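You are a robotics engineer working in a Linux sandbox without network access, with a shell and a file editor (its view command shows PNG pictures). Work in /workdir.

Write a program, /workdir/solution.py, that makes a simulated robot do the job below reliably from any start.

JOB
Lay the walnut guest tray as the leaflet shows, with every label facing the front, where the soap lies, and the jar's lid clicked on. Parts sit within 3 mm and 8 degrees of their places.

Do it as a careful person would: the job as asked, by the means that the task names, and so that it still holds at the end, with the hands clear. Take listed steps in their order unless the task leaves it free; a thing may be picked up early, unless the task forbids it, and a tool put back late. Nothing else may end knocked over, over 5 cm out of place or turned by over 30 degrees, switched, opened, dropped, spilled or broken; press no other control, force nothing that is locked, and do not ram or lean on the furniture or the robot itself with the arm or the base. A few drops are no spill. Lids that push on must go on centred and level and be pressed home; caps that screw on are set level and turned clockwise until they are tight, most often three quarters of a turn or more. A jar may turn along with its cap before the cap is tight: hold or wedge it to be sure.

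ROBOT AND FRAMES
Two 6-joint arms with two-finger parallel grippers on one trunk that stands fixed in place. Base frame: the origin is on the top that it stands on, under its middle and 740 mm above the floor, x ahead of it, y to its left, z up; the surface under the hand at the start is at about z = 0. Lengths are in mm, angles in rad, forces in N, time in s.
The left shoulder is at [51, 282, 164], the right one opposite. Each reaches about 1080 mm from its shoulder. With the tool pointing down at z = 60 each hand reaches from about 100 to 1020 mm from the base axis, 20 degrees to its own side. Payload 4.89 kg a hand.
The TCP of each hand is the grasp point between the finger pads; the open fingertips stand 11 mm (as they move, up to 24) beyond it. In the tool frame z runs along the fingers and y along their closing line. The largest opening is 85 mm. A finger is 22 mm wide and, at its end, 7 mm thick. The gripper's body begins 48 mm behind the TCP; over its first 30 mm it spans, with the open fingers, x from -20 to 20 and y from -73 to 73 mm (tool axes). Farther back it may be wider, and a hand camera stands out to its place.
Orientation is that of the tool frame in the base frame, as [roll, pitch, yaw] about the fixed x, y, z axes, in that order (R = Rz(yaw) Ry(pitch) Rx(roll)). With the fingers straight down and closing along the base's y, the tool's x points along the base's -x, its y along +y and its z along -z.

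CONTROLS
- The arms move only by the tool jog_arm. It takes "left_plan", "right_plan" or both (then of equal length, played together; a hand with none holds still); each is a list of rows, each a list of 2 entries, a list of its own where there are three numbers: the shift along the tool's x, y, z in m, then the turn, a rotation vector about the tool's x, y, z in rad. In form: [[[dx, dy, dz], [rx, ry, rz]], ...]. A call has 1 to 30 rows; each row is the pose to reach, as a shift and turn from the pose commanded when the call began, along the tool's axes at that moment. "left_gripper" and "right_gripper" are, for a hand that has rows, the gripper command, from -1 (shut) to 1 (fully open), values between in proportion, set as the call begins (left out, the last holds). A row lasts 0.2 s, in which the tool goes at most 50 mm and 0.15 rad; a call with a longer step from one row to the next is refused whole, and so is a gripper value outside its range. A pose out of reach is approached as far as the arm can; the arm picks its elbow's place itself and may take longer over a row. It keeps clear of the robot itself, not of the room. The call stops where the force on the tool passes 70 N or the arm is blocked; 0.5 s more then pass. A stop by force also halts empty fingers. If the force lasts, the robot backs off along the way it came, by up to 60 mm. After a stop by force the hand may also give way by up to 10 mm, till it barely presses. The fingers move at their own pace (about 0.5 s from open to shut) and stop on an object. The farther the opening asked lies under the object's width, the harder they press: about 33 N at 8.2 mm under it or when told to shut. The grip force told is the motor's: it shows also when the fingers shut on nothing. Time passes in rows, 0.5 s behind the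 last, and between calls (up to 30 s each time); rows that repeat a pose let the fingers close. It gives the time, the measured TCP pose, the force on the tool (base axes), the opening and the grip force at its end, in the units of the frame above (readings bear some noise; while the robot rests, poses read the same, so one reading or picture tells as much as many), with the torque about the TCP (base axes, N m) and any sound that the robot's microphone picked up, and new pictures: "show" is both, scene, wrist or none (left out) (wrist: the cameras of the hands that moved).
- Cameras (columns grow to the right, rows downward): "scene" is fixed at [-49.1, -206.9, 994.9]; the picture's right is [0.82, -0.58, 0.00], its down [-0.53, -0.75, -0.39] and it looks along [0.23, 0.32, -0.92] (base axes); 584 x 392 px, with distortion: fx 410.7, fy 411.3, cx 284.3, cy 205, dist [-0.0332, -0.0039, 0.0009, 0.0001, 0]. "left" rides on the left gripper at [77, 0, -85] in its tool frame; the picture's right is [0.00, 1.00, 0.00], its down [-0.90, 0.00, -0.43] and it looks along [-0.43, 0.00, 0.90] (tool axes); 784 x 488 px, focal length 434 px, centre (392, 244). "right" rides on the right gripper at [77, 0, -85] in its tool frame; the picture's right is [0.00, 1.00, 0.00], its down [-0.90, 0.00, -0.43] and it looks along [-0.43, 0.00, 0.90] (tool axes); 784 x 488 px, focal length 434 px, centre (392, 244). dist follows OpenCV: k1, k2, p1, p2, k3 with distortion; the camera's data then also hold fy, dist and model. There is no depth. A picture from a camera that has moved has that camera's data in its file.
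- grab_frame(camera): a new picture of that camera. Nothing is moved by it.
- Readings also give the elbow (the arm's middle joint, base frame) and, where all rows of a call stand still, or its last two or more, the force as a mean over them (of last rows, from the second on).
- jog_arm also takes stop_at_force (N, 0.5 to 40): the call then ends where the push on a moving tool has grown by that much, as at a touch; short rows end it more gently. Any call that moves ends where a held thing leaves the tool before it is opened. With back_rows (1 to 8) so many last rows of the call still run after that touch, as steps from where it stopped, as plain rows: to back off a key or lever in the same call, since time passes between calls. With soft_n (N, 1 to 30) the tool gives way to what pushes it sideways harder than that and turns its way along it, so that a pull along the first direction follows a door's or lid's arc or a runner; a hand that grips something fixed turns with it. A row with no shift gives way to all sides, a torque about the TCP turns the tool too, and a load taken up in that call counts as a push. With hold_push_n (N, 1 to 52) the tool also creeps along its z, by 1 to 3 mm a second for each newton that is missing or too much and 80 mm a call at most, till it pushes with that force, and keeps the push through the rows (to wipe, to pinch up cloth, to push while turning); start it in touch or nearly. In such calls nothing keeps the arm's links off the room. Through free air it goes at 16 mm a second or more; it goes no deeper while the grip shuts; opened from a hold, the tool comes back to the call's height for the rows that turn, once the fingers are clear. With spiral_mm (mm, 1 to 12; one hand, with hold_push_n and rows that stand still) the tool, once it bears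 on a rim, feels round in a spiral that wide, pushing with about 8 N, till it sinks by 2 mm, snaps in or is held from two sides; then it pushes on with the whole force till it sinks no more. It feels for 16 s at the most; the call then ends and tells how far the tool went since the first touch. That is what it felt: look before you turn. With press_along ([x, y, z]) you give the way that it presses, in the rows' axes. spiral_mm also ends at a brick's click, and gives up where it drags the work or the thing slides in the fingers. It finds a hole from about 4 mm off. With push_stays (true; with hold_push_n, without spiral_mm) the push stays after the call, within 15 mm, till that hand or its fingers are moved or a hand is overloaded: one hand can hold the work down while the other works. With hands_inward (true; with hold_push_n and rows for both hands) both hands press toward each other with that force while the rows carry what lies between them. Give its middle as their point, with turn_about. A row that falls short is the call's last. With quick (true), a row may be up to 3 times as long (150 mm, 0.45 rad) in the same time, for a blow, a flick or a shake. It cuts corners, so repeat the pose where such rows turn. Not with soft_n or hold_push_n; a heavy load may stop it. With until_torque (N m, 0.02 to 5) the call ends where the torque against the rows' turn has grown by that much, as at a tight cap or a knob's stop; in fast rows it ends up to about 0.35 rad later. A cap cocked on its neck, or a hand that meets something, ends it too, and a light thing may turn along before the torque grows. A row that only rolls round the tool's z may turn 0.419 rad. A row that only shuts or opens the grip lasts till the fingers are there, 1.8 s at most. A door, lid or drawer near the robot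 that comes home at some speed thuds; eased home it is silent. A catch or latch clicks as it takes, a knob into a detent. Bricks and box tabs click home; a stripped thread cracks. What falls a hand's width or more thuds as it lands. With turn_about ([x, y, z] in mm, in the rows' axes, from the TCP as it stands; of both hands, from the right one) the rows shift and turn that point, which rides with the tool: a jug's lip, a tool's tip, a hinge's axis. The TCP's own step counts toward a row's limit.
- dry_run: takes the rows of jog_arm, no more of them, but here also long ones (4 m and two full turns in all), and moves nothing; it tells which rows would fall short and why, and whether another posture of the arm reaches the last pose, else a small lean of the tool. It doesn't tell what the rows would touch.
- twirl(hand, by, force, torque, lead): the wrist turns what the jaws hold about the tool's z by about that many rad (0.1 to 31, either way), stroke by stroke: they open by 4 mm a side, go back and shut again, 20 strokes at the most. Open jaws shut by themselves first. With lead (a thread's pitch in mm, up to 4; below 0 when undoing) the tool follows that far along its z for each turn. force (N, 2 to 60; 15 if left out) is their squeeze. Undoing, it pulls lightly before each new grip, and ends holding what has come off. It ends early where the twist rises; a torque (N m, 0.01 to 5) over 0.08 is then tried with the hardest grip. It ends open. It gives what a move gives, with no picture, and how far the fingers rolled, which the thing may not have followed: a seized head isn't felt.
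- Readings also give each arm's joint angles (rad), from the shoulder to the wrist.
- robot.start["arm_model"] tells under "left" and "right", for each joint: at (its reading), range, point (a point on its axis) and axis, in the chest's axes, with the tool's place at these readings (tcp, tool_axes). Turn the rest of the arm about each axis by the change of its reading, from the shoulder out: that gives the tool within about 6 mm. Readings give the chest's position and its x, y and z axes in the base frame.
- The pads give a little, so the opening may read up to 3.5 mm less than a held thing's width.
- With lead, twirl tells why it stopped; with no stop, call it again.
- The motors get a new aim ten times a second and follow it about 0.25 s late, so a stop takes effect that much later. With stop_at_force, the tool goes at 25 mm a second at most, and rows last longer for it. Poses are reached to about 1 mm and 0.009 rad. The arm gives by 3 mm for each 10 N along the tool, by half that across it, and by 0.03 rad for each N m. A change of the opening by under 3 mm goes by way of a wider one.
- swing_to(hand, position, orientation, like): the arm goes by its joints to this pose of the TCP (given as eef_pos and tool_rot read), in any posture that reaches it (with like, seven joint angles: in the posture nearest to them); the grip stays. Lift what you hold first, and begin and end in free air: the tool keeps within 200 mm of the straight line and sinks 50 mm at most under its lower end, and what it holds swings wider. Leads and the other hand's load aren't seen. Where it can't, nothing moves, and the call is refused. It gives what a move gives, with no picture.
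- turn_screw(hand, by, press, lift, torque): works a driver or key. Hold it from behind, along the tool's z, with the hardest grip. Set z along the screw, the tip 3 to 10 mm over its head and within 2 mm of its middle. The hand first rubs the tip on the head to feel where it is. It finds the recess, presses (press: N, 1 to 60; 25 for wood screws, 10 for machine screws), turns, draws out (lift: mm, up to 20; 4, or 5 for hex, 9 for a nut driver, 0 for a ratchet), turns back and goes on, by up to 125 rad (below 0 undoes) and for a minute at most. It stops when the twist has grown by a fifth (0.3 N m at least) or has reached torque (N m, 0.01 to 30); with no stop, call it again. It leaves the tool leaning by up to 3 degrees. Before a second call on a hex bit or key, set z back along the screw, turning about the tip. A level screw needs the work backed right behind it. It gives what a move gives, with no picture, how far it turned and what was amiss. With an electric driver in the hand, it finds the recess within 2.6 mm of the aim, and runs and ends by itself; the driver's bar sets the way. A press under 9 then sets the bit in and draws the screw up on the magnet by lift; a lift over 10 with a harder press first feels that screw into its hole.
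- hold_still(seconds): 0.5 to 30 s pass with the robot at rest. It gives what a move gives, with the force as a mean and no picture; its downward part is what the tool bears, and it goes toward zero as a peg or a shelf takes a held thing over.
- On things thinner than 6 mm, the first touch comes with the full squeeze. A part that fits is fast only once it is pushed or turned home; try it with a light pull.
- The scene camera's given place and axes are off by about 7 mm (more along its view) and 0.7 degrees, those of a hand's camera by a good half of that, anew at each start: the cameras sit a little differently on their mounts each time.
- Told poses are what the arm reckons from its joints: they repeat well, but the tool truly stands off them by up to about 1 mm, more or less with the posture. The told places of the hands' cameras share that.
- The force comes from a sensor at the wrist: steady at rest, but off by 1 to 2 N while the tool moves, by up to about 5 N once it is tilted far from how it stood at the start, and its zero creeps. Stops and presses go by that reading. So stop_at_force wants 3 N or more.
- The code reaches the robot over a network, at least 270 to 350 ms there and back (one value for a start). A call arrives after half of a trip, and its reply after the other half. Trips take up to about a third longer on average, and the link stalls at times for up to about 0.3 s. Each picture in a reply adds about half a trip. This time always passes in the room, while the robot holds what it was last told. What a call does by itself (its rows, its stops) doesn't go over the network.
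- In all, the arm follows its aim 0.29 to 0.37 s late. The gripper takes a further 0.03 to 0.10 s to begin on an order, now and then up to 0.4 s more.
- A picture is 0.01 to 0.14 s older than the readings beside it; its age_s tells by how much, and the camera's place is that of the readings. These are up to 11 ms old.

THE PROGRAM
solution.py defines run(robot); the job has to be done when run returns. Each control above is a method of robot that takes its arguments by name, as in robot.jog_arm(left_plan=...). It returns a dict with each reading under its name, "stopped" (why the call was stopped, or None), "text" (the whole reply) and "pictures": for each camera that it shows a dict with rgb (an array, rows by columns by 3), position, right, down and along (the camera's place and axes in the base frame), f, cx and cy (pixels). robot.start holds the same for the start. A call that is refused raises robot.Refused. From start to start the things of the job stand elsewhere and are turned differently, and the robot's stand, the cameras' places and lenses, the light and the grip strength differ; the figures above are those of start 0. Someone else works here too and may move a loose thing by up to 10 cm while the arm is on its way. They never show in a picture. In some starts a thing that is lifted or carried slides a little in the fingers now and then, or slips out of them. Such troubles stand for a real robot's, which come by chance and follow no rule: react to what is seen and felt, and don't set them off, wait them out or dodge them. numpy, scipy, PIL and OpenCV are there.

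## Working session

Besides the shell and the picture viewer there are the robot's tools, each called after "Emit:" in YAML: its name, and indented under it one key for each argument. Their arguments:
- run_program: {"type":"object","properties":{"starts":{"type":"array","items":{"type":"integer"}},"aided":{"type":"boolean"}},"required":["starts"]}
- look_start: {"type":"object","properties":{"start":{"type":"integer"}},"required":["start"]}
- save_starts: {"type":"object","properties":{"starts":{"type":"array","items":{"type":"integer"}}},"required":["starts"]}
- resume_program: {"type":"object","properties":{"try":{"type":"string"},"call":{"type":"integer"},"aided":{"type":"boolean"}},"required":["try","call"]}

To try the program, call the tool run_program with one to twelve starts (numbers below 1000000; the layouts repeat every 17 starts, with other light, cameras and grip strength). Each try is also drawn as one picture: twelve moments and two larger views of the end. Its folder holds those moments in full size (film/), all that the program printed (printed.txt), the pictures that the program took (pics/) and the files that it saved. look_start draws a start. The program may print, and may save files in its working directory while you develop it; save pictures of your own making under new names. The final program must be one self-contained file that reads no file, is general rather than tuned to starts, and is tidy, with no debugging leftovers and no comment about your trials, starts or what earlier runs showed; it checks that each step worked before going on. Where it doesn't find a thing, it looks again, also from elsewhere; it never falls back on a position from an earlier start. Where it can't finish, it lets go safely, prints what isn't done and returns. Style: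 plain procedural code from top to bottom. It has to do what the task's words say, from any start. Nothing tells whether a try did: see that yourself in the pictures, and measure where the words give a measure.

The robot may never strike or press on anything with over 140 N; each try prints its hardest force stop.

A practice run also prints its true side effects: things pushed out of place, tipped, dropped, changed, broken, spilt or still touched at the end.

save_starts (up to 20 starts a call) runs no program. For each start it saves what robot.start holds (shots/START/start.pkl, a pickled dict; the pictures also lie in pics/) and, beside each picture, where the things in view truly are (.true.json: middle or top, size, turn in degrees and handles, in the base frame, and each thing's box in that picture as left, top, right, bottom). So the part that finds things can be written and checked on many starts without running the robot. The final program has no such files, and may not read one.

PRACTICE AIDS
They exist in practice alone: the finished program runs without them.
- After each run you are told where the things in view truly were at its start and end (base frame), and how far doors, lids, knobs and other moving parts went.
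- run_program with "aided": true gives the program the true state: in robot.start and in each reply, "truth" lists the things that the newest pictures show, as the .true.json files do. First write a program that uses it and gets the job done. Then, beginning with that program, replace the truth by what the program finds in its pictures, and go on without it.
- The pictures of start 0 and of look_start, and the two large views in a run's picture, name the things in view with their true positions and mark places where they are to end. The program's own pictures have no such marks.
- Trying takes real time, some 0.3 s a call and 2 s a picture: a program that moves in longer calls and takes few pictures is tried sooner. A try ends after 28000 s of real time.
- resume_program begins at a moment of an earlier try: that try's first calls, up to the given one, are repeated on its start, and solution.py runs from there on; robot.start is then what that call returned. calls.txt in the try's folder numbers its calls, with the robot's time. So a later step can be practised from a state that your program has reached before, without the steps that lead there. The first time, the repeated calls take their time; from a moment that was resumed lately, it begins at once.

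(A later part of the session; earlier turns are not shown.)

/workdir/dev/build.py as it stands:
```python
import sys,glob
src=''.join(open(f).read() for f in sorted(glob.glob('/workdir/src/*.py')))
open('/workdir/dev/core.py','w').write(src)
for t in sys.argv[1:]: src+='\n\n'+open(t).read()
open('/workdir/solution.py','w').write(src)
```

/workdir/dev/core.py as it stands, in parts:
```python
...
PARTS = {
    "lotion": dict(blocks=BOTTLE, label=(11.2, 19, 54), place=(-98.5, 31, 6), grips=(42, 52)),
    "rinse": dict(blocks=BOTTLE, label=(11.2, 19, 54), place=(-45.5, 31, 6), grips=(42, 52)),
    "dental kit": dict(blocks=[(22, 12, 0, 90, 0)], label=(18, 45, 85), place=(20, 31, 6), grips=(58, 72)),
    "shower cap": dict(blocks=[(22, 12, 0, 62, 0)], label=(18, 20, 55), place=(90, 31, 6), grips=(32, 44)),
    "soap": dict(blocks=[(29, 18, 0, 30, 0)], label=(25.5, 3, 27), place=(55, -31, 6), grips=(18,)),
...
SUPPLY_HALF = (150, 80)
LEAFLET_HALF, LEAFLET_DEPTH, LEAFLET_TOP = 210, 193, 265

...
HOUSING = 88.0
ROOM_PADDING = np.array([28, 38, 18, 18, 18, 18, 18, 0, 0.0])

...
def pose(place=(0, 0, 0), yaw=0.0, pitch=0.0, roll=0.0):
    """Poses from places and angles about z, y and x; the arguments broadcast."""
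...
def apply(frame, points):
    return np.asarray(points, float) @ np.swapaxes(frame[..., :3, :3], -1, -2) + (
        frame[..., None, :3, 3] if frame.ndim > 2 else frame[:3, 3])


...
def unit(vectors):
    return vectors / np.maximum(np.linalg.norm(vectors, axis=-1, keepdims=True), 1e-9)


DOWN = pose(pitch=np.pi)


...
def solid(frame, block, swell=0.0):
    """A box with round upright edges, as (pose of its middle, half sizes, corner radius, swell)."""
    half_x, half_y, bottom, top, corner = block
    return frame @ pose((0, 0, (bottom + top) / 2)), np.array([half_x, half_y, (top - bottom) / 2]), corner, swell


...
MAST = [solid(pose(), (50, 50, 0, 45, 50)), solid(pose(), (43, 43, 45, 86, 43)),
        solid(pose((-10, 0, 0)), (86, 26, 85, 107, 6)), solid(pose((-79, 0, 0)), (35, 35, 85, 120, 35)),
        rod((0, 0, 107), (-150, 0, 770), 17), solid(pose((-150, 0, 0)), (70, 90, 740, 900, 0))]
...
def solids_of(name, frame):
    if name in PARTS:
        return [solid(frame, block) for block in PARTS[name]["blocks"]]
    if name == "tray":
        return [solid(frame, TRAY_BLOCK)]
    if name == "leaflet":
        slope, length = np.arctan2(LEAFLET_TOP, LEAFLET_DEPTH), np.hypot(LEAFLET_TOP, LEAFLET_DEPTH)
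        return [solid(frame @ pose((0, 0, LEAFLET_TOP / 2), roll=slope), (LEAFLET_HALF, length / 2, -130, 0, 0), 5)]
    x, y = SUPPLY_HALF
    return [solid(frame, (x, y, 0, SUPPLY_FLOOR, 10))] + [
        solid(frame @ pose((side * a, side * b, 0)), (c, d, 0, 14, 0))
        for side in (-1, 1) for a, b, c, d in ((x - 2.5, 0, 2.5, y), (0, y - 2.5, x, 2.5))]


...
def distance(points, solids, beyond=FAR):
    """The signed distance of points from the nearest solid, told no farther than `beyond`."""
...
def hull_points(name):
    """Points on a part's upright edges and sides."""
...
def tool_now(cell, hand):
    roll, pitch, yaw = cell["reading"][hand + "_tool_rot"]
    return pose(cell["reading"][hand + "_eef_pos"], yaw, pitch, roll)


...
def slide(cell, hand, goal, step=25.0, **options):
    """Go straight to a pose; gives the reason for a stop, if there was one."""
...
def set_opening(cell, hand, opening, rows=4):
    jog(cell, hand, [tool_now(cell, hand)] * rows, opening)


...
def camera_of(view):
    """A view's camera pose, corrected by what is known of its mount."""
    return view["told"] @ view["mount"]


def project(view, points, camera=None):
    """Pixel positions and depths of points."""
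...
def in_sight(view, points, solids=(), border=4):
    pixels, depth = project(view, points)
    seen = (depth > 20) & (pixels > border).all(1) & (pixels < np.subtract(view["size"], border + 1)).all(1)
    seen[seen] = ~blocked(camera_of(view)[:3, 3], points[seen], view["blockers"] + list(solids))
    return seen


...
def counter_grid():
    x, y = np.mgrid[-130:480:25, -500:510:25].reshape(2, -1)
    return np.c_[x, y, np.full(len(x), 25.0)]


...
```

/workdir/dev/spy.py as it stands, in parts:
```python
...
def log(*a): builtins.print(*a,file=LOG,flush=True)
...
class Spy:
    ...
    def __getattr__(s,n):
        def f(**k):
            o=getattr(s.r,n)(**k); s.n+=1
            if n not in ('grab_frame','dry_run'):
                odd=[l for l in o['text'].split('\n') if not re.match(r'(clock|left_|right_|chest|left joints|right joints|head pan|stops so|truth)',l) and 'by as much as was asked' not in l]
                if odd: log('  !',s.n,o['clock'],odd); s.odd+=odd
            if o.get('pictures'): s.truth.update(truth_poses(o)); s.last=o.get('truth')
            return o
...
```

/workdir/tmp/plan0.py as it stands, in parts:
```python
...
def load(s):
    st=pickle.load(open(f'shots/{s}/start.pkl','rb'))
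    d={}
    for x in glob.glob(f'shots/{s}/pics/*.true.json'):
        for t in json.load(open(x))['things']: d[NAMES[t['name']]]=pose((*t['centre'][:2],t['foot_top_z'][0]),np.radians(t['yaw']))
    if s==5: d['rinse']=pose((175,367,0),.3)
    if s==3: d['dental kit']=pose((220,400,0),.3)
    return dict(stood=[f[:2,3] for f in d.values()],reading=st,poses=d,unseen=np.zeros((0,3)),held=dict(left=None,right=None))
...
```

```bash
cd /workdir; cut -c1-150 runs/013_start0/log.txt
```

```text
fingers [-0.21 -0.17  1.46  2.8   1.53 -0.01] [153. 139.  85. 400. 431. 438. 542. 653.]
  ! 73 121.4 ['the right wrist leant on something, up to 55 N', 'hardest press of base, trunk or arm so far: 55 N']
end cap [-0.2   0.2   1.37  0.37  1.57  0.  ] [151. 215. 234. 566. 596. 631. 648. 505.]
  ! 74 123.5 ['the right wrist leant on something, up to 55 N', 'hardest press of base, trunk or arm so far: 55 N']
  ! 75 125.8 ['hardest press of base, trunk or arm so far: 55 N']
  ! 76 128.5 ['hardest press of base, trunk or arm so far: 55 N']
  ! 77 130.6 ['hardest press of base, trunk or arm so far: 55 N']
  ! 78 133.8 ["right hand out of reach, approached as far as the arm can: row 11 (row 11: the arm would meet the robot's body; short by 22.0 mm and 0.
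  ! 79 135.7 ['hardest press of base, trunk or arm so far: 55 N']
  ! 80 137.2 ['hardest press of base, trunk or arm so far: 55 N']
  ! 81 138.7 ['hardest press of base, trunk or arm so far: 55 N']
  ! 82 140.3 ['hardest press of base, trunk or arm so far: 55 N']
  ! 83 141.8 ['hardest press of base, trunk or arm so far: 55 N']
  ! 84 143.3 ['hardest press of base, trunk or arm so far: 55 N']
  ! 85 144.8 ['hardest press of base, trunk or arm so far: 55 N']
  ! 86 146.3 ['hardest press of base, trunk or arm so far: 55 N']
  ! 87 147.8 ['hardest press of base, trunk or arm so far: 55 N']
  ! 88 149.4 ['hardest press of base, trunk or arm so far: 55 N']
  ! 89 150.9 ['hardest press of base, trunk or arm so far: 55 N']
  ! 90 152.4 ['hardest press of base, trunk or arm so far: 55 N']
  ! 91 153.9 ['hardest press of base, trunk or arm so far: 55 N']
  ! 92 155.5 ['hardest press of base, trunk or arm so far: 55 N']
  ! 93 157.1 ['hardest press of base, trunk or arm so far: 55 N']
  ! 94 158.8 ['hardest press of base, trunk or arm so far: 55 N']
  ! 95 160.3 ['hardest press of base, trunk or arm so far: 55 N']
  ! 96 161.8 ['hardest press of base, trunk or arm so far: 55 N']
  ! 97 163.3 ['hardest press of base, trunk or arm so far: 55 N']
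  ! 98 164.8 ['hardest press of base, trunk or arm so far: 55 N']
  ! 99 166.3 ['hardest press of base, trunk or arm so far: 55 N']
  ! 100 167.8 ['hardest press of base, trunk or arm so far: 55 N']
  ! 101 169.3 ['hardest press of base, trunk or arm so far: 55 N']
  ! 102 170.8 ['hardest press of base, trunk or arm so far: 55 N']
  ! 103 172.3 ['hardest press of base, trunk or arm so far: 55 N']
  ! 104 173.8 ['hardest press of base, trunk or arm so far: 55 N']
  ! 105 175.3 ['hardest press of base, trunk or arm so far: 55 N']
  ! 106 176.8 ['hardest press of base, trunk or arm so far: 55 N']
  ! 107 178.4 ['hardest press of base, trunk or arm so far: 55 N']
  ! 108 180.0 ['hardest press of base, trunk or arm so far: 55 N']
  ! 109 181.5 ['hardest press of base, trunk or arm so far: 55 N']
  ! 110 183.0 ['the right wrist leant on something, up to 77 N', 'hardest press of base, trunk or arm so far: 76 N', 'stopped in row 3 (right hand): t
45 down [-0.2   0.38  1.81  0.99  1.57 -0.  ] [151. 284. 307. 567. 596. 631. 648. 504.]
  ! 111 185.1 ['the right wrist leant on something, up to 17 N', 'hardest press of base, trunk or arm so far: 76 N']
  ! 112 186.8 ["right hand out of reach, approached as far as the arm can: row 4 (row 4: the arm would meet the robot's body; short by 30.0 mm and 0.0
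  ! 113 190.4 ['hardest press of base, trunk or arm so far: 76 N']
  ! 114 192.3 ['hardest press of base, trunk or arm so far: 76 N']
  ! 115 194.7 ['hardest press of base, trunk or arm so far: 76 N']
  ! 116 197.0 ['hardest press of base, trunk or arm so far: 76 N']
  ! 117 198.5 ['hardest press of base, trunk or arm so far: 76 N']
  ! 118 200.0 ['hardest press of base, trunk or arm so far: 76 N']
  ! 119 201.5 ['hardest press of base, trunk or arm so far: 76 N']
  ! 120 203.1 ['hardest press of base, trunk or arm so far: 76 N']
  ! 121 204.6 ['hardest press of base, trunk or arm so far: 76 N']
  ! 122 206.1 ['hardest press of base, trunk or arm so far: 76 N']
  ! 123 207.6 ['hardest press of base, trunk or arm so far: 76 N']
  ! 124 209.1 ['hardest press of base, trunk or arm so far: 76 N']
  ! 125 210.7 ['hardest press of base, trunk or arm so far: 76 N']
  ! 126 212.2 ['hardest press of base, trunk or arm so far: 76 N']
  ! 127 213.8 ['hardest press of base, trunk or arm so far: 76 N']
  ! 128 215.4 ['hardest press of base, trunk or arm so far: 76 N']
  ! 129 216.9 ['hardest press of base, trunk or arm so far: 76 N']
  ! 130 218.5 ['hardest press of base, trunk or arm so far: 76 N']
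  ! 131 220.0 ['hardest press of base, trunk or arm so far: 76 N']
  ! 132 221.5 ['hardest press of base, trunk or arm so far: 76 N']
  ! 133 223.0 ['hardest press of base, trunk or arm so far: 76 N']
  ! 134 224.6 ['hardest press of base, trunk or arm so far: 76 N']
  ! 135 226.1 ['hardest press of base, trunk or arm so far: 76 N']
  ! 136 227.6 ['hardest press of base, trunk or arm so far: 76 N']
  ! 137 229.2 ['hardest press of base, trunk or arm so far: 76 N']
  ! 138 230.7 ['hardest press of base, trunk or arm so far: 76 N']
  ! 139 232.2 ['hardest press of base, trunk or arm so far: 76 N']
  ! 140 233.8 ['hardest press of base, trunk or arm so far: 76 N']
  ! 141 235.3 ['hardest press of base, trunk or arm so far: 76 N']
  ! 142 236.8 ['hardest press of base, trunk or arm so far: 76 N']
  ! 143 238.4 ['hardest press of base, trunk or arm so far: 76 N']
  ! 144 240.0 ['hardest press of base, trunk or arm so far: 76 N']
  ! 145 241.5 ['hardest press of base, trunk or arm so far: 76 N']
  ! 146 243.0 ['hardest press of base, trunk or arm so far: 76 N']
  ! 147 244.5 ['the right wrist leant on something, up to 18 N', 'hardest press of base, trunk or arm so far: 76 N', 'stopped in row 3 (right hand): t
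45 up [-0.2   0.41  0.49 -0.3   1.57  0.  ] [152. 294. 318. 566. 595. 631. 648. 506.]
  ! 148 246.6 ['the right wrist leant on something, up to 4 N', 'hardest press of base, trunk or arm so far: 76 N']
  ! 149 249.1 ['hardest press of base, trunk or arm so far: 76 N']
  ! 150 251.5 ['hardest press of base, trunk or arm so far: 76 N']
  ! 151 253.6 ['hardest press of base, trunk or arm so far: 76 N']
  ! 152 257.1 ["right hand out of reach, approached as far as the arm can: row 13 (row 13: the arm would meet the robot's body; short by 5.0 mm and 0.
  ! 153 259.2 ['hardest press of base, trunk or arm so far: 76 N']
  ! 154 260.7 ['hardest press of base, trunk or arm so far: 76 N']
steep [-0.2   0.53  2.17  1.2   1.57  0.  ] [151. 337. 363. 477. 505. 512. 531. 365.]
  ! 155 262.3 ['hardest press of base, trunk or arm so far: 76 N']
  ! 156 264.0 ["right hand out of reach, approached as far as the arm can: row 4 (row 4: the arm would meet the robot's body; short by 18.0 mm and 0.0
  ! 157 268.3 ['hardest press of base, trunk or arm so far: 76 N']
  ! 158 271.3 ['hardest press of base, trunk or arm so far: 76 N']
  ! 159 274.2 ['hardest press of base, trunk or arm so far: 76 N']
  ! 160 276.2 ['hardest press of base, trunk or arm so far: 76 N']
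  ! 161 277.7 ['hardest press of base, trunk or arm so far: 76 N']
  ! 162 279.2 ['hardest press of base, trunk or arm so far: 76 N']
  ! 163 280.8 ['hardest press of base, trunk or arm so far: 76 N']
  ! 164 282.3 ['hardest press of base, trunk or arm so far: 76 N']
  ! 165 283.8 ['hardest press of base, trunk or arm so far: 76 N']
  ! 166 285.3 ['hardest press of base, trunk or arm so far: 76 N']
  ! 167 286.9 ['hardest press of base, trunk or arm so far: 76 N']
  ! 168 288.4 ['hardest press of base, trunk or arm so far: 76 N']
  ! 169 290.0 ['hardest press of base, trunk or arm so far: 76 N']
  ! 170 291.5 ['hardest press of base, trunk or arm so far: 76 N']
  ! 171 293.0 ['hardest press of base, trunk or arm so far: 76 N']
  ! 172 294.5 ['hardest press of base, trunk or arm so far: 76 N']
  ! 173 296.0 ['hardest press of base, trunk or arm so far: 76 N']
  ! 174 297.5 ['hardest press of base, trunk or arm so far: 76 N']
  ! 175 299.0 ['hardest press of base, trunk or arm so far: 76 N']
  ! 176 300.6 ['hardest press of base, trunk or arm so far: 76 N']
  ! 177 302.1 ['hardest press of base, trunk or arm so far: 76 N']
  ! 178 303.6 ['hardest press of base, trunk or arm so far: 76 N']
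  ! 179 305.1 ['hardest press of base, trunk or arm so far: 76 N']
  ! 180 306.6 ['hardest press of base, trunk or arm so far: 76 N']
  ! 181 308.1 ['hardest press of base, trunk or arm so far: 76 N']
  ! 182 309.6 ['hardest press of base, trunk or arm so far: 76 N']
  ! 183 311.2 ['hardest press of base, trunk or arm so far: 76 N']
  ! 184 312.7 ['hardest press of base, trunk or arm so far: 76 N']
  ! 185 314.2 ['hardest press of base, trunk or arm so far: 76 N']
  ! 186 315.7 ['hardest press of base, trunk or arm so far: 76 N']
  ! 187 317.2 ['hardest press of base, trunk or arm so far: 76 N']
  ! 188 318.8 ['hardest press of base, trunk or arm so far: 76 N']
  ! 189 320.3 ['hardest press of base, trunk or arm so far: 76 N']
  ! 190 321.8 ['hardest press of base, trunk or arm so far: 76 N']
  ! 191 323.3 ['hardest press of base, trunk or arm so far: 76 N']
  ! 192 324.8 ['hardest press of base, trunk or arm so far: 76 N']
  ! 193 326.4 ['hardest press of base, trunk or arm so far: 76 N']
wrist2 [-0.2   0.09  1.49  1.49  1.56  0.01] [152. 173. 189. 520. 550. 647. 648. 655.]
  ! 194 328.5 ['hardest press of base, trunk or arm so far: 76 N']
  ! 195 330.4 ['hardest press of base, trunk or arm so far: 76 N']
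  ! 196 333.2 ['hardest press of base, trunk or arm so far: 76 N']
  ! 197 335.4 ['hardest press of base, trunk or arm so far: 76 N']
  ! 198 338.4 ['hardest press of base, trunk or arm so far: 76 N']
  ! 199 340.5 ['hardest press of base, trunk or arm so far: 76 N']
  ! 200 342.0 ['hardest press of base, trunk or arm so far: 76 N']
  ! 201 343.5 ['hardest press of base, trunk or arm so far: 76 N']
  ! 202 345.0 ['hardest press of base, trunk or arm so far: 76 N']
  ! 203 346.6 ['hardest press of base, trunk or arm so far: 76 N']
  ! 204 348.1 ['hardest press of base, trunk or arm so far: 76 N']
  ! 205 349.6 ['hardest press of base, trunk or arm so far: 76 N']
  ! 206 351.1 ['hardest press of base, trunk or arm so far: 76 N']
  ! 207 352.6 ['hardest press of base, trunk or arm so far: 76 N']
  ! 208 354.2 ['hardest press of base, trunk or arm so far: 76 N']
  ! 209 355.7 ['hardest press of base, trunk or arm so far: 76 N']
  ! 210 357.2 ['hardest press of base, trunk or arm so far: 76 N']
  ! 211 358.8 ['hardest press of base, trunk or arm so far: 76 N']
  ! 212 360.2 ['hardest press of base, trunk or arm so far: 76 N']
  ! 213 361.7 ['hardest press of base, trunk or arm so far: 76 N']
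  ! 214 363.2 ['hardest press of base, trunk or arm so far: 76 N']
  ! 215 364.8 ['hardest press of base, trunk or arm so far: 76 N']
  ! 216 366.3 ['hardest press of base, trunk or arm so far: 76 N']
  ! 217 367.8 ['hardest press of base, trunk or arm so far: 76 N']
  ! 218 369.4 ['hardest press of base, trunk or arm so far: 76 N']
  ! 219 370.9 ['hardest press of base, trunk or arm so far: 76 N']
  ! 220 372.5 ['hardest press of base, trunk or arm so far: 76 N']
  ! 221 374.0 ['hardest press of base, trunk or arm so far: 76 N']
  ! 222 375.5 ['hardest press of base, trunk or arm so far: 76 N']
  ! 223 377.0 ['hardest press of base, trunk or arm so far: 76 N']
  ! 224 378.6 ['hardest press of base, trunk or arm so far: 76 N']
  ! 225 380.0 ['hardest press of base, trunk or arm so far: 76 N']
  ! 226 381.6 ['hardest press of base, trunk or arm so far: 76 N']
  ! 227 383.1 ['hardest press of base, trunk or arm so far: 76 N']
  ! 228 384.6 ['hardest press of base, trunk or arm so far: 76 N']
  ! 229 386.1 ['hardest press of base, trunk or arm so far: 76 N']
  ! 230 387.4 ['the right wrist leant on something, up to 23 N', 'hardest press of base, trunk or arm so far: 76 N', 'stopped in row 3 (right hand): t
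wrist2 slant [-0.2   0.11  1.46  0.97  1.57  0.  ] [151. 179. 195. 527. 557. 637. 648. 577.]
  ! 231 389.6 ['hardest press of base, trunk or arm so far: 76 N']
  ! 232 391.7 ['hardest press of base, trunk or arm so far: 76 N']
  ! 233 394.6 ['hardest press of base, trunk or arm so far: 76 N']
  ! 234 397.2 ['hardest press of base, trunk or arm so far: 76 N']
  ! 235 400.1 ['hardest press of base, trunk or arm so far: 76 N']
  ! 236 402.4 ['hardest press of base, trunk or arm so far: 76 N']
  ! 237 403.9 ['hardest press of base, trunk or arm so far: 76 N']
  ! 238 405.4 ['hardest press of base, trunk or arm so far: 76 N']
  ! 239 406.9 ['hardest press of base, trunk or arm so far: 76 N']
  ! 240 408.5 ['hardest press of base, trunk or arm so far: 76 N']
  ! 241 410.1 ['hardest press of base, trunk or arm so far: 76 N']
  ! 242 411.6 ['hardest press of base, trunk or arm so far: 76 N']
  ! 243 413.1 ['hardest press of base, trunk or arm so far: 76 N']
  ! 244 414.6 ['hardest press of base, trunk or arm so far: 76 N']
  ! 245 416.1 ['hardest press of base, trunk or arm so far: 76 N']
  ! 246 417.6 ['hardest press of base, trunk or arm so far: 76 N']
  ! 247 419.2 ['hardest press of base, trunk or arm so far: 76 N']
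  ! 248 420.7 ['hardest press of base, trunk or arm so far: 76 N']
  ! 249 422.3 ['hardest press of base, trunk or arm so far: 76 N']
  ! 250 423.8 ['the right forearm leant on something, up to 36 N', 'hardest press of base, trunk or arm so far: 76 N']
side inner [-0.7   0.07  1.5   0.97  1.57 -0.  ] [222. 220. 243. 426. 511. 574. 582. 526.]
  ! 251 425.7 ['the right forearm leant on something, up to 33 N', 'hardest press of base, trunk or arm so far: 76 N']
  ! 252 428.0 ['hardest press of base, trunk or arm so far: 76 N']
  ! 253 430.9 ['hardest press of base, trunk or arm so far: 76 N']
  ! 254 434.1 ['hardest press of base, trunk or arm so far: 76 N']
  ! 255 437.0 ["right hand out of reach, approached as far as the arm can: row 10 (row 10: the arm would meet the robot's body; short by 11.0 mm and 0
  ! 256 439.3 ['hardest press of base, trunk or arm so far: 76 N']
  ! 257 440.8 ['hardest press of base, trunk or arm so far: 76 N']
  ! 258 442.4 ['hardest press of base, trunk or arm so far: 76 N']
  ! 259 443.9 ['hardest press of base, trunk or arm so far: 76 N']
  ! 260 445.4 ['hardest press of base, trunk or arm so far: 76 N']
  ! 261 447.0 ['hardest press of base, trunk or arm so far: 76 N']
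  ! 262 448.5 ['hardest press of base, trunk or arm so far: 76 N']
  ! 263 450.0 ['hardest press of base, trunk or arm so far: 76 N']
  ! 264 451.6 ['hardest press of base, trunk or arm so far: 76 N']
  ! 265 453.1 ['hardest press of base, trunk or arm so far: 76 N']
  ! 266 454.6 ['hardest press of base, trunk or arm so far: 76 N']
  ! 267 456.2 ['hardest press of base, trunk or arm so far: 76 N']
  ! 268 457.7 ['hardest press of base, trunk or arm so far: 76 N']
  ! 269 459.3 ['hardest press of base, trunk or arm so far: 76 N']
  ! 270 460.8 ['hardest press of base, trunk or arm so far: 76 N']
  ! 271 462.3 ['hardest press of base, trunk or arm so far: 76 N']
  ! 272 463.7 ['hardest press of base, trunk or arm so far: 76 N']
  ! 273 465.2 ['hardest press of base, trunk or arm so far: 76 N']
  ! 274 466.8 ['hardest press of base, trunk or arm so far: 76 N']
  ! 275 468.2 ['hardest press of base, trunk or arm so far: 76 N']
  ! 276 469.8 ['hardest press of base, trunk or arm so far: 76 N']
  ! 277 471.2 ['hardest press of base, trunk or arm so far: 76 N']
  ! 278 472.8 ['hardest press of base, trunk or arm so far: 76 N']
  ! 279 474.3 ['hardest press of base, trunk or arm so far: 76 N']
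  ! 280 475.8 ['hardest press of base, trunk or arm so far: 76 N']
  ! 281 477.3 ['hardest press of base, trunk or arm so far: 76 N']
  ! 282 478.8 ['hardest press of base, trunk or arm so far: 76 N']
  ! 283 480.3 ['hardest press of base, trunk or arm so far: 76 N']
  ! 284 481.8 ['hardest press of base, trunk or arm so far: 76 N']
  ! 285 483.4 ['hardest press of base, trunk or arm so far: 76 N']
  ! 286 484.9 ['hardest press of base, trunk or arm so far: 76 N']
  ! 287 486.7 ['the right wrist leant on something, up to 42 N', 'hardest press of base, trunk or arm so far: 76 N']
side outer [0.   0.26 1.53 0.6  1.57 0.  ] [120. 214. 231. 591. 595. 630. 648. 501.]
  ! 288 488.8 ['the right wrist leant on something, up to 42 N', 'hardest press of base, trunk or arm so far: 76 N']
  ! 289 490.9 ["right hand out of reach, approached as far as the arm can: row 6 (row 6: the arm would meet the robot's body; short by 6.0 mm and 0.0 
  ! 290 493.8 ['hardest press of base, trunk or arm so far: 76 N']
```

```bash
cd /workdir; sed -i "s/|stops so|truth)/|stops so|truth|hardest press)/" dev/spy.py; cat > dev/probe.py <<'E'
def run(robot):
    robot=Spy(robot)
    cell=dict(robot=robot,reading=robot.start,poses={},held=dict(left=None,right=None),calibrated=set(),mounts={},views=[])
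    h='right'; L=robot.truth['leaflet']
    set_opening(cell,h,0,5)
    for x,y in ((150,-80),(150,-30),(150,30),(150,80),(200,0),(225,0),(250,0),(100,-110)):
        p=apply(L,[(x,y,0)])[0]
        top=pose((p[0],p[1],330))@DOWN
        slide(cell,h,top)
        s=slide(cell,h,pose((p[0],p[1],40))@DOWN,stop_at_force=3)
        log(x,y,bool(s),round(tool_now(cell,h)[2,3]-24.6),'model',round((y+96.5)/193*265),cell['reading'][h+'_contact_force'])
        slide(cell,h,top)
E
python3 dev/build.py dev/spy.py dev/probe.py
```

```text
(no output)
```

Emit:
run_program:
  starts: [0]
  aided: true

```text
start 0: the program ran to its end; ended at 107 s after 25 calls; force stops 0; side effects: none; picture: runs/014_start0/film.png
truly, at the start (base frame, mm): walnut guest tray middle [152.0, -145.0, 11.0], turned -83.0 degrees; body lotion bottle middle [300.0, 330.0, 41.0], turned 166.0 degrees; mouth rinse bottle middle [315.0, -14.0, 41.0], turned -77.0 degrees; dental kit carton middle [-41.0, 235.0, 45.0], turned -16.0 degrees; shower cap carton middle [285.0, 152.0, 31.0], turned -109.0 degrees; wrapped face soap middle [124.0, 285.0, 19.0], turned -90.0 degrees; cotton pad jar middle [126.0, 180.0, 27.0], turned -90.0 degrees; bamboo jar lid middle [127.0, 74.0, 13.0], turned 79.0 degrees; guest tray leaflet middle [481.0, 19.0, 133.0], turned -92.0 degrees; white supply tray middle [160.0, 190.0, 7.0], turned -90.0 degrees
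truly, at the end (base frame, mm): walnut guest tray middle [152.0, -145.0, 11.0], turned -83.0 degrees; body lotion bottle middle [300.0, 330.0, 41.0], turned 166.0 degrees; mouth rinse bottle middle [315.0, -14.0, 41.0], turned -77.0 degrees; dental kit carton middle [-41.0, 235.0, 45.0], turned -16.0 degrees; shower cap carton middle [285.0, 152.0, 31.0], turned -109.0 degrees; wrapped face soap middle [124.0, 285.0, 19.0], turned -90.0 degrees; cotton pad jar middle [126.0, 180.0, 27.0], turned -90.0 degrees; bamboo jar lid middle [127.0, 74.0, 13.0], turned 79.0 degrees; guest tray leaflet middle [508.0, 40.0, 133.0], turned -85.0 degrees; white supply tray middle [160.0, 190.0, 7.0], turned -90.0 degrees
```

```bash
cd /workdir; cut -c1-150 runs/014_start0/log.txt | head -20
```

```text
150 -80 True 48 model 23 [0.1, -0.7, 0.1]
150 -30 True 132 model 91 [-0.1, -0.2, 0.1]
150 30 True 232 model 174 [0.1, -0.6, 0.0]
150 80 True 140 model 242 [0.4, -0.5, 1.4]
200 0 True 183 model 132 [-0.2, 0.2, 0.3]
225 0 True 141 model 132 [0.6, -0.5, 0.0]
250 0 False 15 model 132 [-0.4, -1.1, 0.7]
100 -110 False 15 model -19 [0.2, -0.6, 0.5]
```

```bash
cd /workdir; python3 - <<'E'
a=open('src/a_model.py').read()
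a=a.replace("ROOM_PADDING = np.array([28, 38, 18, 18, 18, 18, 18, 0, 0.0])","ROOM_PADDING = np.array([28, 38, 25, 25, 12, 8, 8, 0, 0.0])")
a=a.replace("LEAFLET_HALF, LEAFLET_DEPTH, LEAFLET_TOP = 210, 193, 265","LEAFLET_HALF, LEAFLET_LENGTH, LEAFLET_TOP = 210, 300, 265")
i=a.index('        slope, length = np.arctan2(LEAFLET_TOP'); j=a.index("    x, y = SUPPLY_HALF")
a=a[:i]+'''        return [solid(frame @ LEAFLET_FACE, (LEAFLET_HALF, LEAFLET_LENGTH / 2, -10, 0, 0), 6),
                solid(frame @ pose((0, 60, 0)), (LEAFLET_HALF, 40, 0, 200, 0)),
                solid(frame @ pose((0, 75, 0)), (LEAFLET_HALF, 25, 0, LEAFLET_TOP, 0))]
'''+a[j:]
a=a.replace("DOWN = pose(pitch=np.pi)","DOWN = pose(pitch=np.pi)\nLEAFLET_FACE = pose((0, -21.5, 134), roll=np.pi / 3)")
open('src/a_model.py','w').write(a)
E
python3 dev/build.py
cat > dev/data.py <<'E'
import sys,glob,pickle,time
sys.path.insert(0,'/workdir/dev')
from core import *
np.set_printoptions(suppress=True,precision=2,linewidth=170)
NAMES={'walnut guest tray':'tray','body lotion bottle':'lotion','mouth rinse bottle':'rinse','dental kit carton':'dental kit','shower cap carton':'shower cap','wrapped face soap':'soap','cotton pad jar':'jar','bamboo jar lid':'lid','guest tray leaflet':'leaflet','white supply tray':'supply'}
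RUNS={int(d.split('start')[1]):d for d in sorted(glob.glob('/workdir/runs/01[012]_start*'))}
def views(s): return pickle.load(open(RUNS[s]+'/views.pkl','rb'))
def truth(v): return {NAMES[t['name']]:pose((t['centre'][0],t['centre'][1],t['foot_top_z'][0]),np.radians(t['yaw'])) for t in v['truth'] if t['name'] in NAMES and t['tilt']<10}
def crop(v,centre,half,size,img=None):
    img=v['rgb'] if img is None else img
    M=np.array([[size/2/half,0,0],[0,size/2/half,0]]); M[:,2]=size/2-0.5-np.array(centre)*size/2/half
    return cv2.warpAffine(img,M,(size,size),flags=cv2.INTER_CUBIC),M
def sheet(ims,cols,path='/workdir/tmp/a.png'):
    ims=list(ims)+[np.zeros_like(ims[0])]*(-len(ims)%cols)
    cv2.imwrite(path,np.vstack([np.hstack(ims[i:i+cols]) for i in range(0,len(ims),cols)])[...,::-1])
E
cat > tmp/m.py <<'E'
import sys; sys.path.insert(0,'/workdir/dev')
from data import *
ims=[]
V=views(9)
for tag in ('near','over','rim'):
    for n in PARTS:
        v=[v for v in V if v['tag']==tag+' '+n][-1]
        c=apply(truth(v)[n],hull_points(n)).mean(0); p,d=project(v,c[None])
        ims.append(crop(v,p[0],52*434/d[0],220)[0])
sheet(ims,7)
E
python3 tmp/m.py
```

```text
(no output)
```

View /workdir/tmp/a.png

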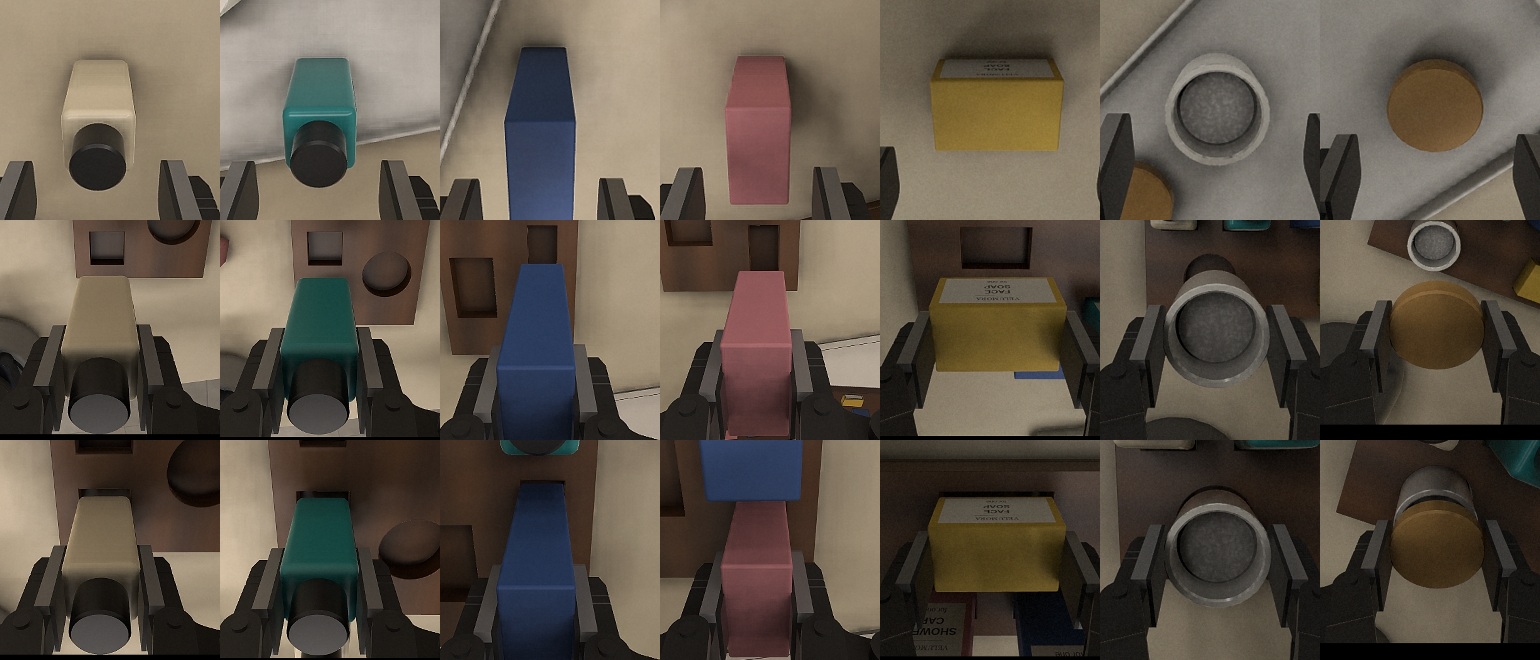

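```bash
cd /workdir; cat > tmp/col.py <<'E'
import sys; sys.path.insert(0,'/workdir/dev')
from data import *
S={'lotion':[((0,0,0),)],}
def faces(name):
    out=[]
    if name in ('lotion','rinse'):
        out+=[(name,(15*a,15*b,z),(a,b,0)) for a,b in ((1,0),(-1,0),(0,1)) for z in (20,45)]+[(name+' label',(x,-15,z),(0,-1,0)) for x in (-6,6) for z in (24,49)]+[('cap',(0,0,82),(0,0,1))]
    elif name in('dental kit','shower cap','soap'):
        hx,hy,_,h,_=PARTS[name]['blocks'][0]
        out+=[(name,(hx*a,hy*b,h/2),(a,b,0)) for a,b in ((1,0),(-1,0),(0,1))]+[(name,(0,0,h),(0,0,1))]
    elif name=='jar': out+=[('pads',(0,0,38),(0,0,1))]+[('jar',(22.5*np.cos(a),22.5*np.sin(a),23),(np.cos(a),np.sin(a),0)) for a in range(6)]
    elif name=='lid': out+=[('lid',(0,0,17),(0,0,1))]
    elif name=='tray': out+=[('tray',(x,y,21),(0,0,1)) for x,y in((-10,-30),(0,-20),(110,-30),(-115,-30))]
    elif name=='supply': out+=[('supply',(x,y,4),(0,0,1)) for x,y in((-100,45),(0,45),(100,45),(0,-45))]
    return out
R={}
for s in sorted(RUNS):
    V=views(s); wb={}
    for v in V:
        if v['camera']=='scene' or not(v['tag'] in('search','tray') or v['tag'].startswith('close')): continue
        T=truth(v); sol={n:solids_of(n,f) for n,f in T.items()}; alls=[x for q in sol.values() for x in q]
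        img=cv2.GaussianBlur(v['rgb'].astype(np.float32),(0,0),1.5)
        g=counter_grid()*(1,1,0); g=g[(g[:,0]>-50)&(g[:,0]<380)]; g=g[distance(g,alls+MAST)>25]; g=g[in_sight(v,g,alls)]
        def col(p): u=project(v,p)[0].round().astype(int); return img[u[:,1],u[:,0]]
        if len(g)<10: continue
        c=np.median(col(g),0); wb.setdefault(v['camera'],[]).append(c)
        for n,f in T.items():
            for k,p,nr in faces(n):
                P=apply(f,[np.array(p)+np.array(nr)]); e=unit(camera_of(v)[:3,3]-P[0])
                if e@(f[:3,:3]@nr)>.45 and in_sight(v,P,[(*q[:3],q[3]+3) for m in sol if m!=n and m not in('supply','tray') for q in sol[m]],10)[0] and np.linalg.norm(camera_of(v)[:3,3]-P[0])<500:
                    x=np.log((col(P)[0]+1)/(c+1)); R.setdefault(k,[]).append((x[0]-x[1],x[2]-x[1],x[1]))
    print(s,*[f"{h}:{np.median(c,0).astype(int)} sd{np.std([np.log(x[0]/x[2]) for x in c]):.3f} lum{np.ptp([x[1] for x in c]):.0f}" for h,c in wb.items()])
for k,x in R.items():
    x=np.array(x); print(f'{k:13s}',len(x),*[np.percentile(x[:,i],[3,50,97]) for i in range(3)])
E
python3 tmp/col.py
```

```text
0 left:[130 140 126] sd0.008 lum30 right:[152 139 112] sd0.014 lum48
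1 right:[141 144 128] sd0.015 lum35 left:[160 155 131] sd0.004 lum26
2 right:[154 144 121] sd0.017 lum29 left:[154 152 131] sd0.009 lum23
3 right:[136 129 108] sd0.014 lum40
4 left:[149 138 121] sd0.010 lum21 right:[172 156 135] sd0.007 lum35
5 right:[146 139 117] sd0.019 lum45 left:[159 154 137] sd0.013 lum19
6 right:[153 140 117] sd0.015 lum50 left:[153 137 111] sd0.013 lum30
7 left:[166 157 133] sd0.006 lum14 right:[191 176 152] sd0.018 lum50
8 left:[182 175 157] sd0.007 lum53 right:[182 182 167] sd0.011 lum45
9 left:[137 125 105] sd0.014 lum28 right:[171 154 129] sd0.017 lum58
10 right:[144 137 113] sd0.018 lum31 left:[122 113  93] sd0.012 lum30
11 right:[166 153 128] sd0.017 lum60 left:[169 160 137] sd0.000 lum19
12 left:[169 150 126] sd0.032 lum31 right:[189 178 152] sd0.011 lum51
13 left:[142 139 118] sd0.015 lum22 right:[174 161 139] sd0.016 lum34
14 right:[201 178 151] sd0.012 lum50 left:[185 168 140] sd0.008 lum49
15 right:[148 144 124] sd0.019 lum37 left:[173 167 141] sd0.006 lum48
16 left:[165 158 139] sd0.003 lum15 right:[183 168 143] sd0.009 lum44
cap           106 [-0.1  -0.05 -0.02] [0.08 0.15 0.18] [-1.63 -1.17 -0.41]
shower cap    110 [0.29 0.37 0.41] [0.07 0.17 0.21] [-1.04 -0.36 -0.15]
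tray          500 [0.07 0.16 0.26] [-0.16 -0.01  0.08] [-1.17 -0.82 -0.56]
rinse         48 [-1.03 -0.76 -0.54] [-0.02  0.09  0.13] [-1.19 -0.75 -0.35]
jar           80 [-0.05 -0.03 -0.  ] [0.03 0.06 0.09] [-0.58 -0.32 -0.11]
supply        264 [-0.06 -0.05 -0.04] [0.09 0.11 0.14] [-0.17  0.15  0.31]
lid           108 [0.15 0.18 0.22] [-0.42 -0.3  -0.24] [-0.4  -0.27 -0.08]
rinse label   49 [-0.77 -0.05  0.  ] [-0.    0.07  0.11] [-0.96 -0.36  0.08]
lotion        48 [-0.01  0.04  0.14] [-0.14 -0.09 -0.03] [-1.17 -0.37 -0.06]
soap          86 [0.1  0.12 0.15] [-0.77 -0.69 -0.58] [-0.9  -0.26  0.01]
pads          74 [-0.06 -0.04 -0.03] [0.08 0.11 0.13] [-0.84 -0.27 -0.03]
dental kit    66 [-0.43 -0.34 -0.25] [0.48 0.53 0.61] [-1.5  -0.76 -0.43]
lotion label  23 [-0.04  0.01  0.08] [-0.13 -0.    0.13] [-1.63 -1.18 -0.48]
```

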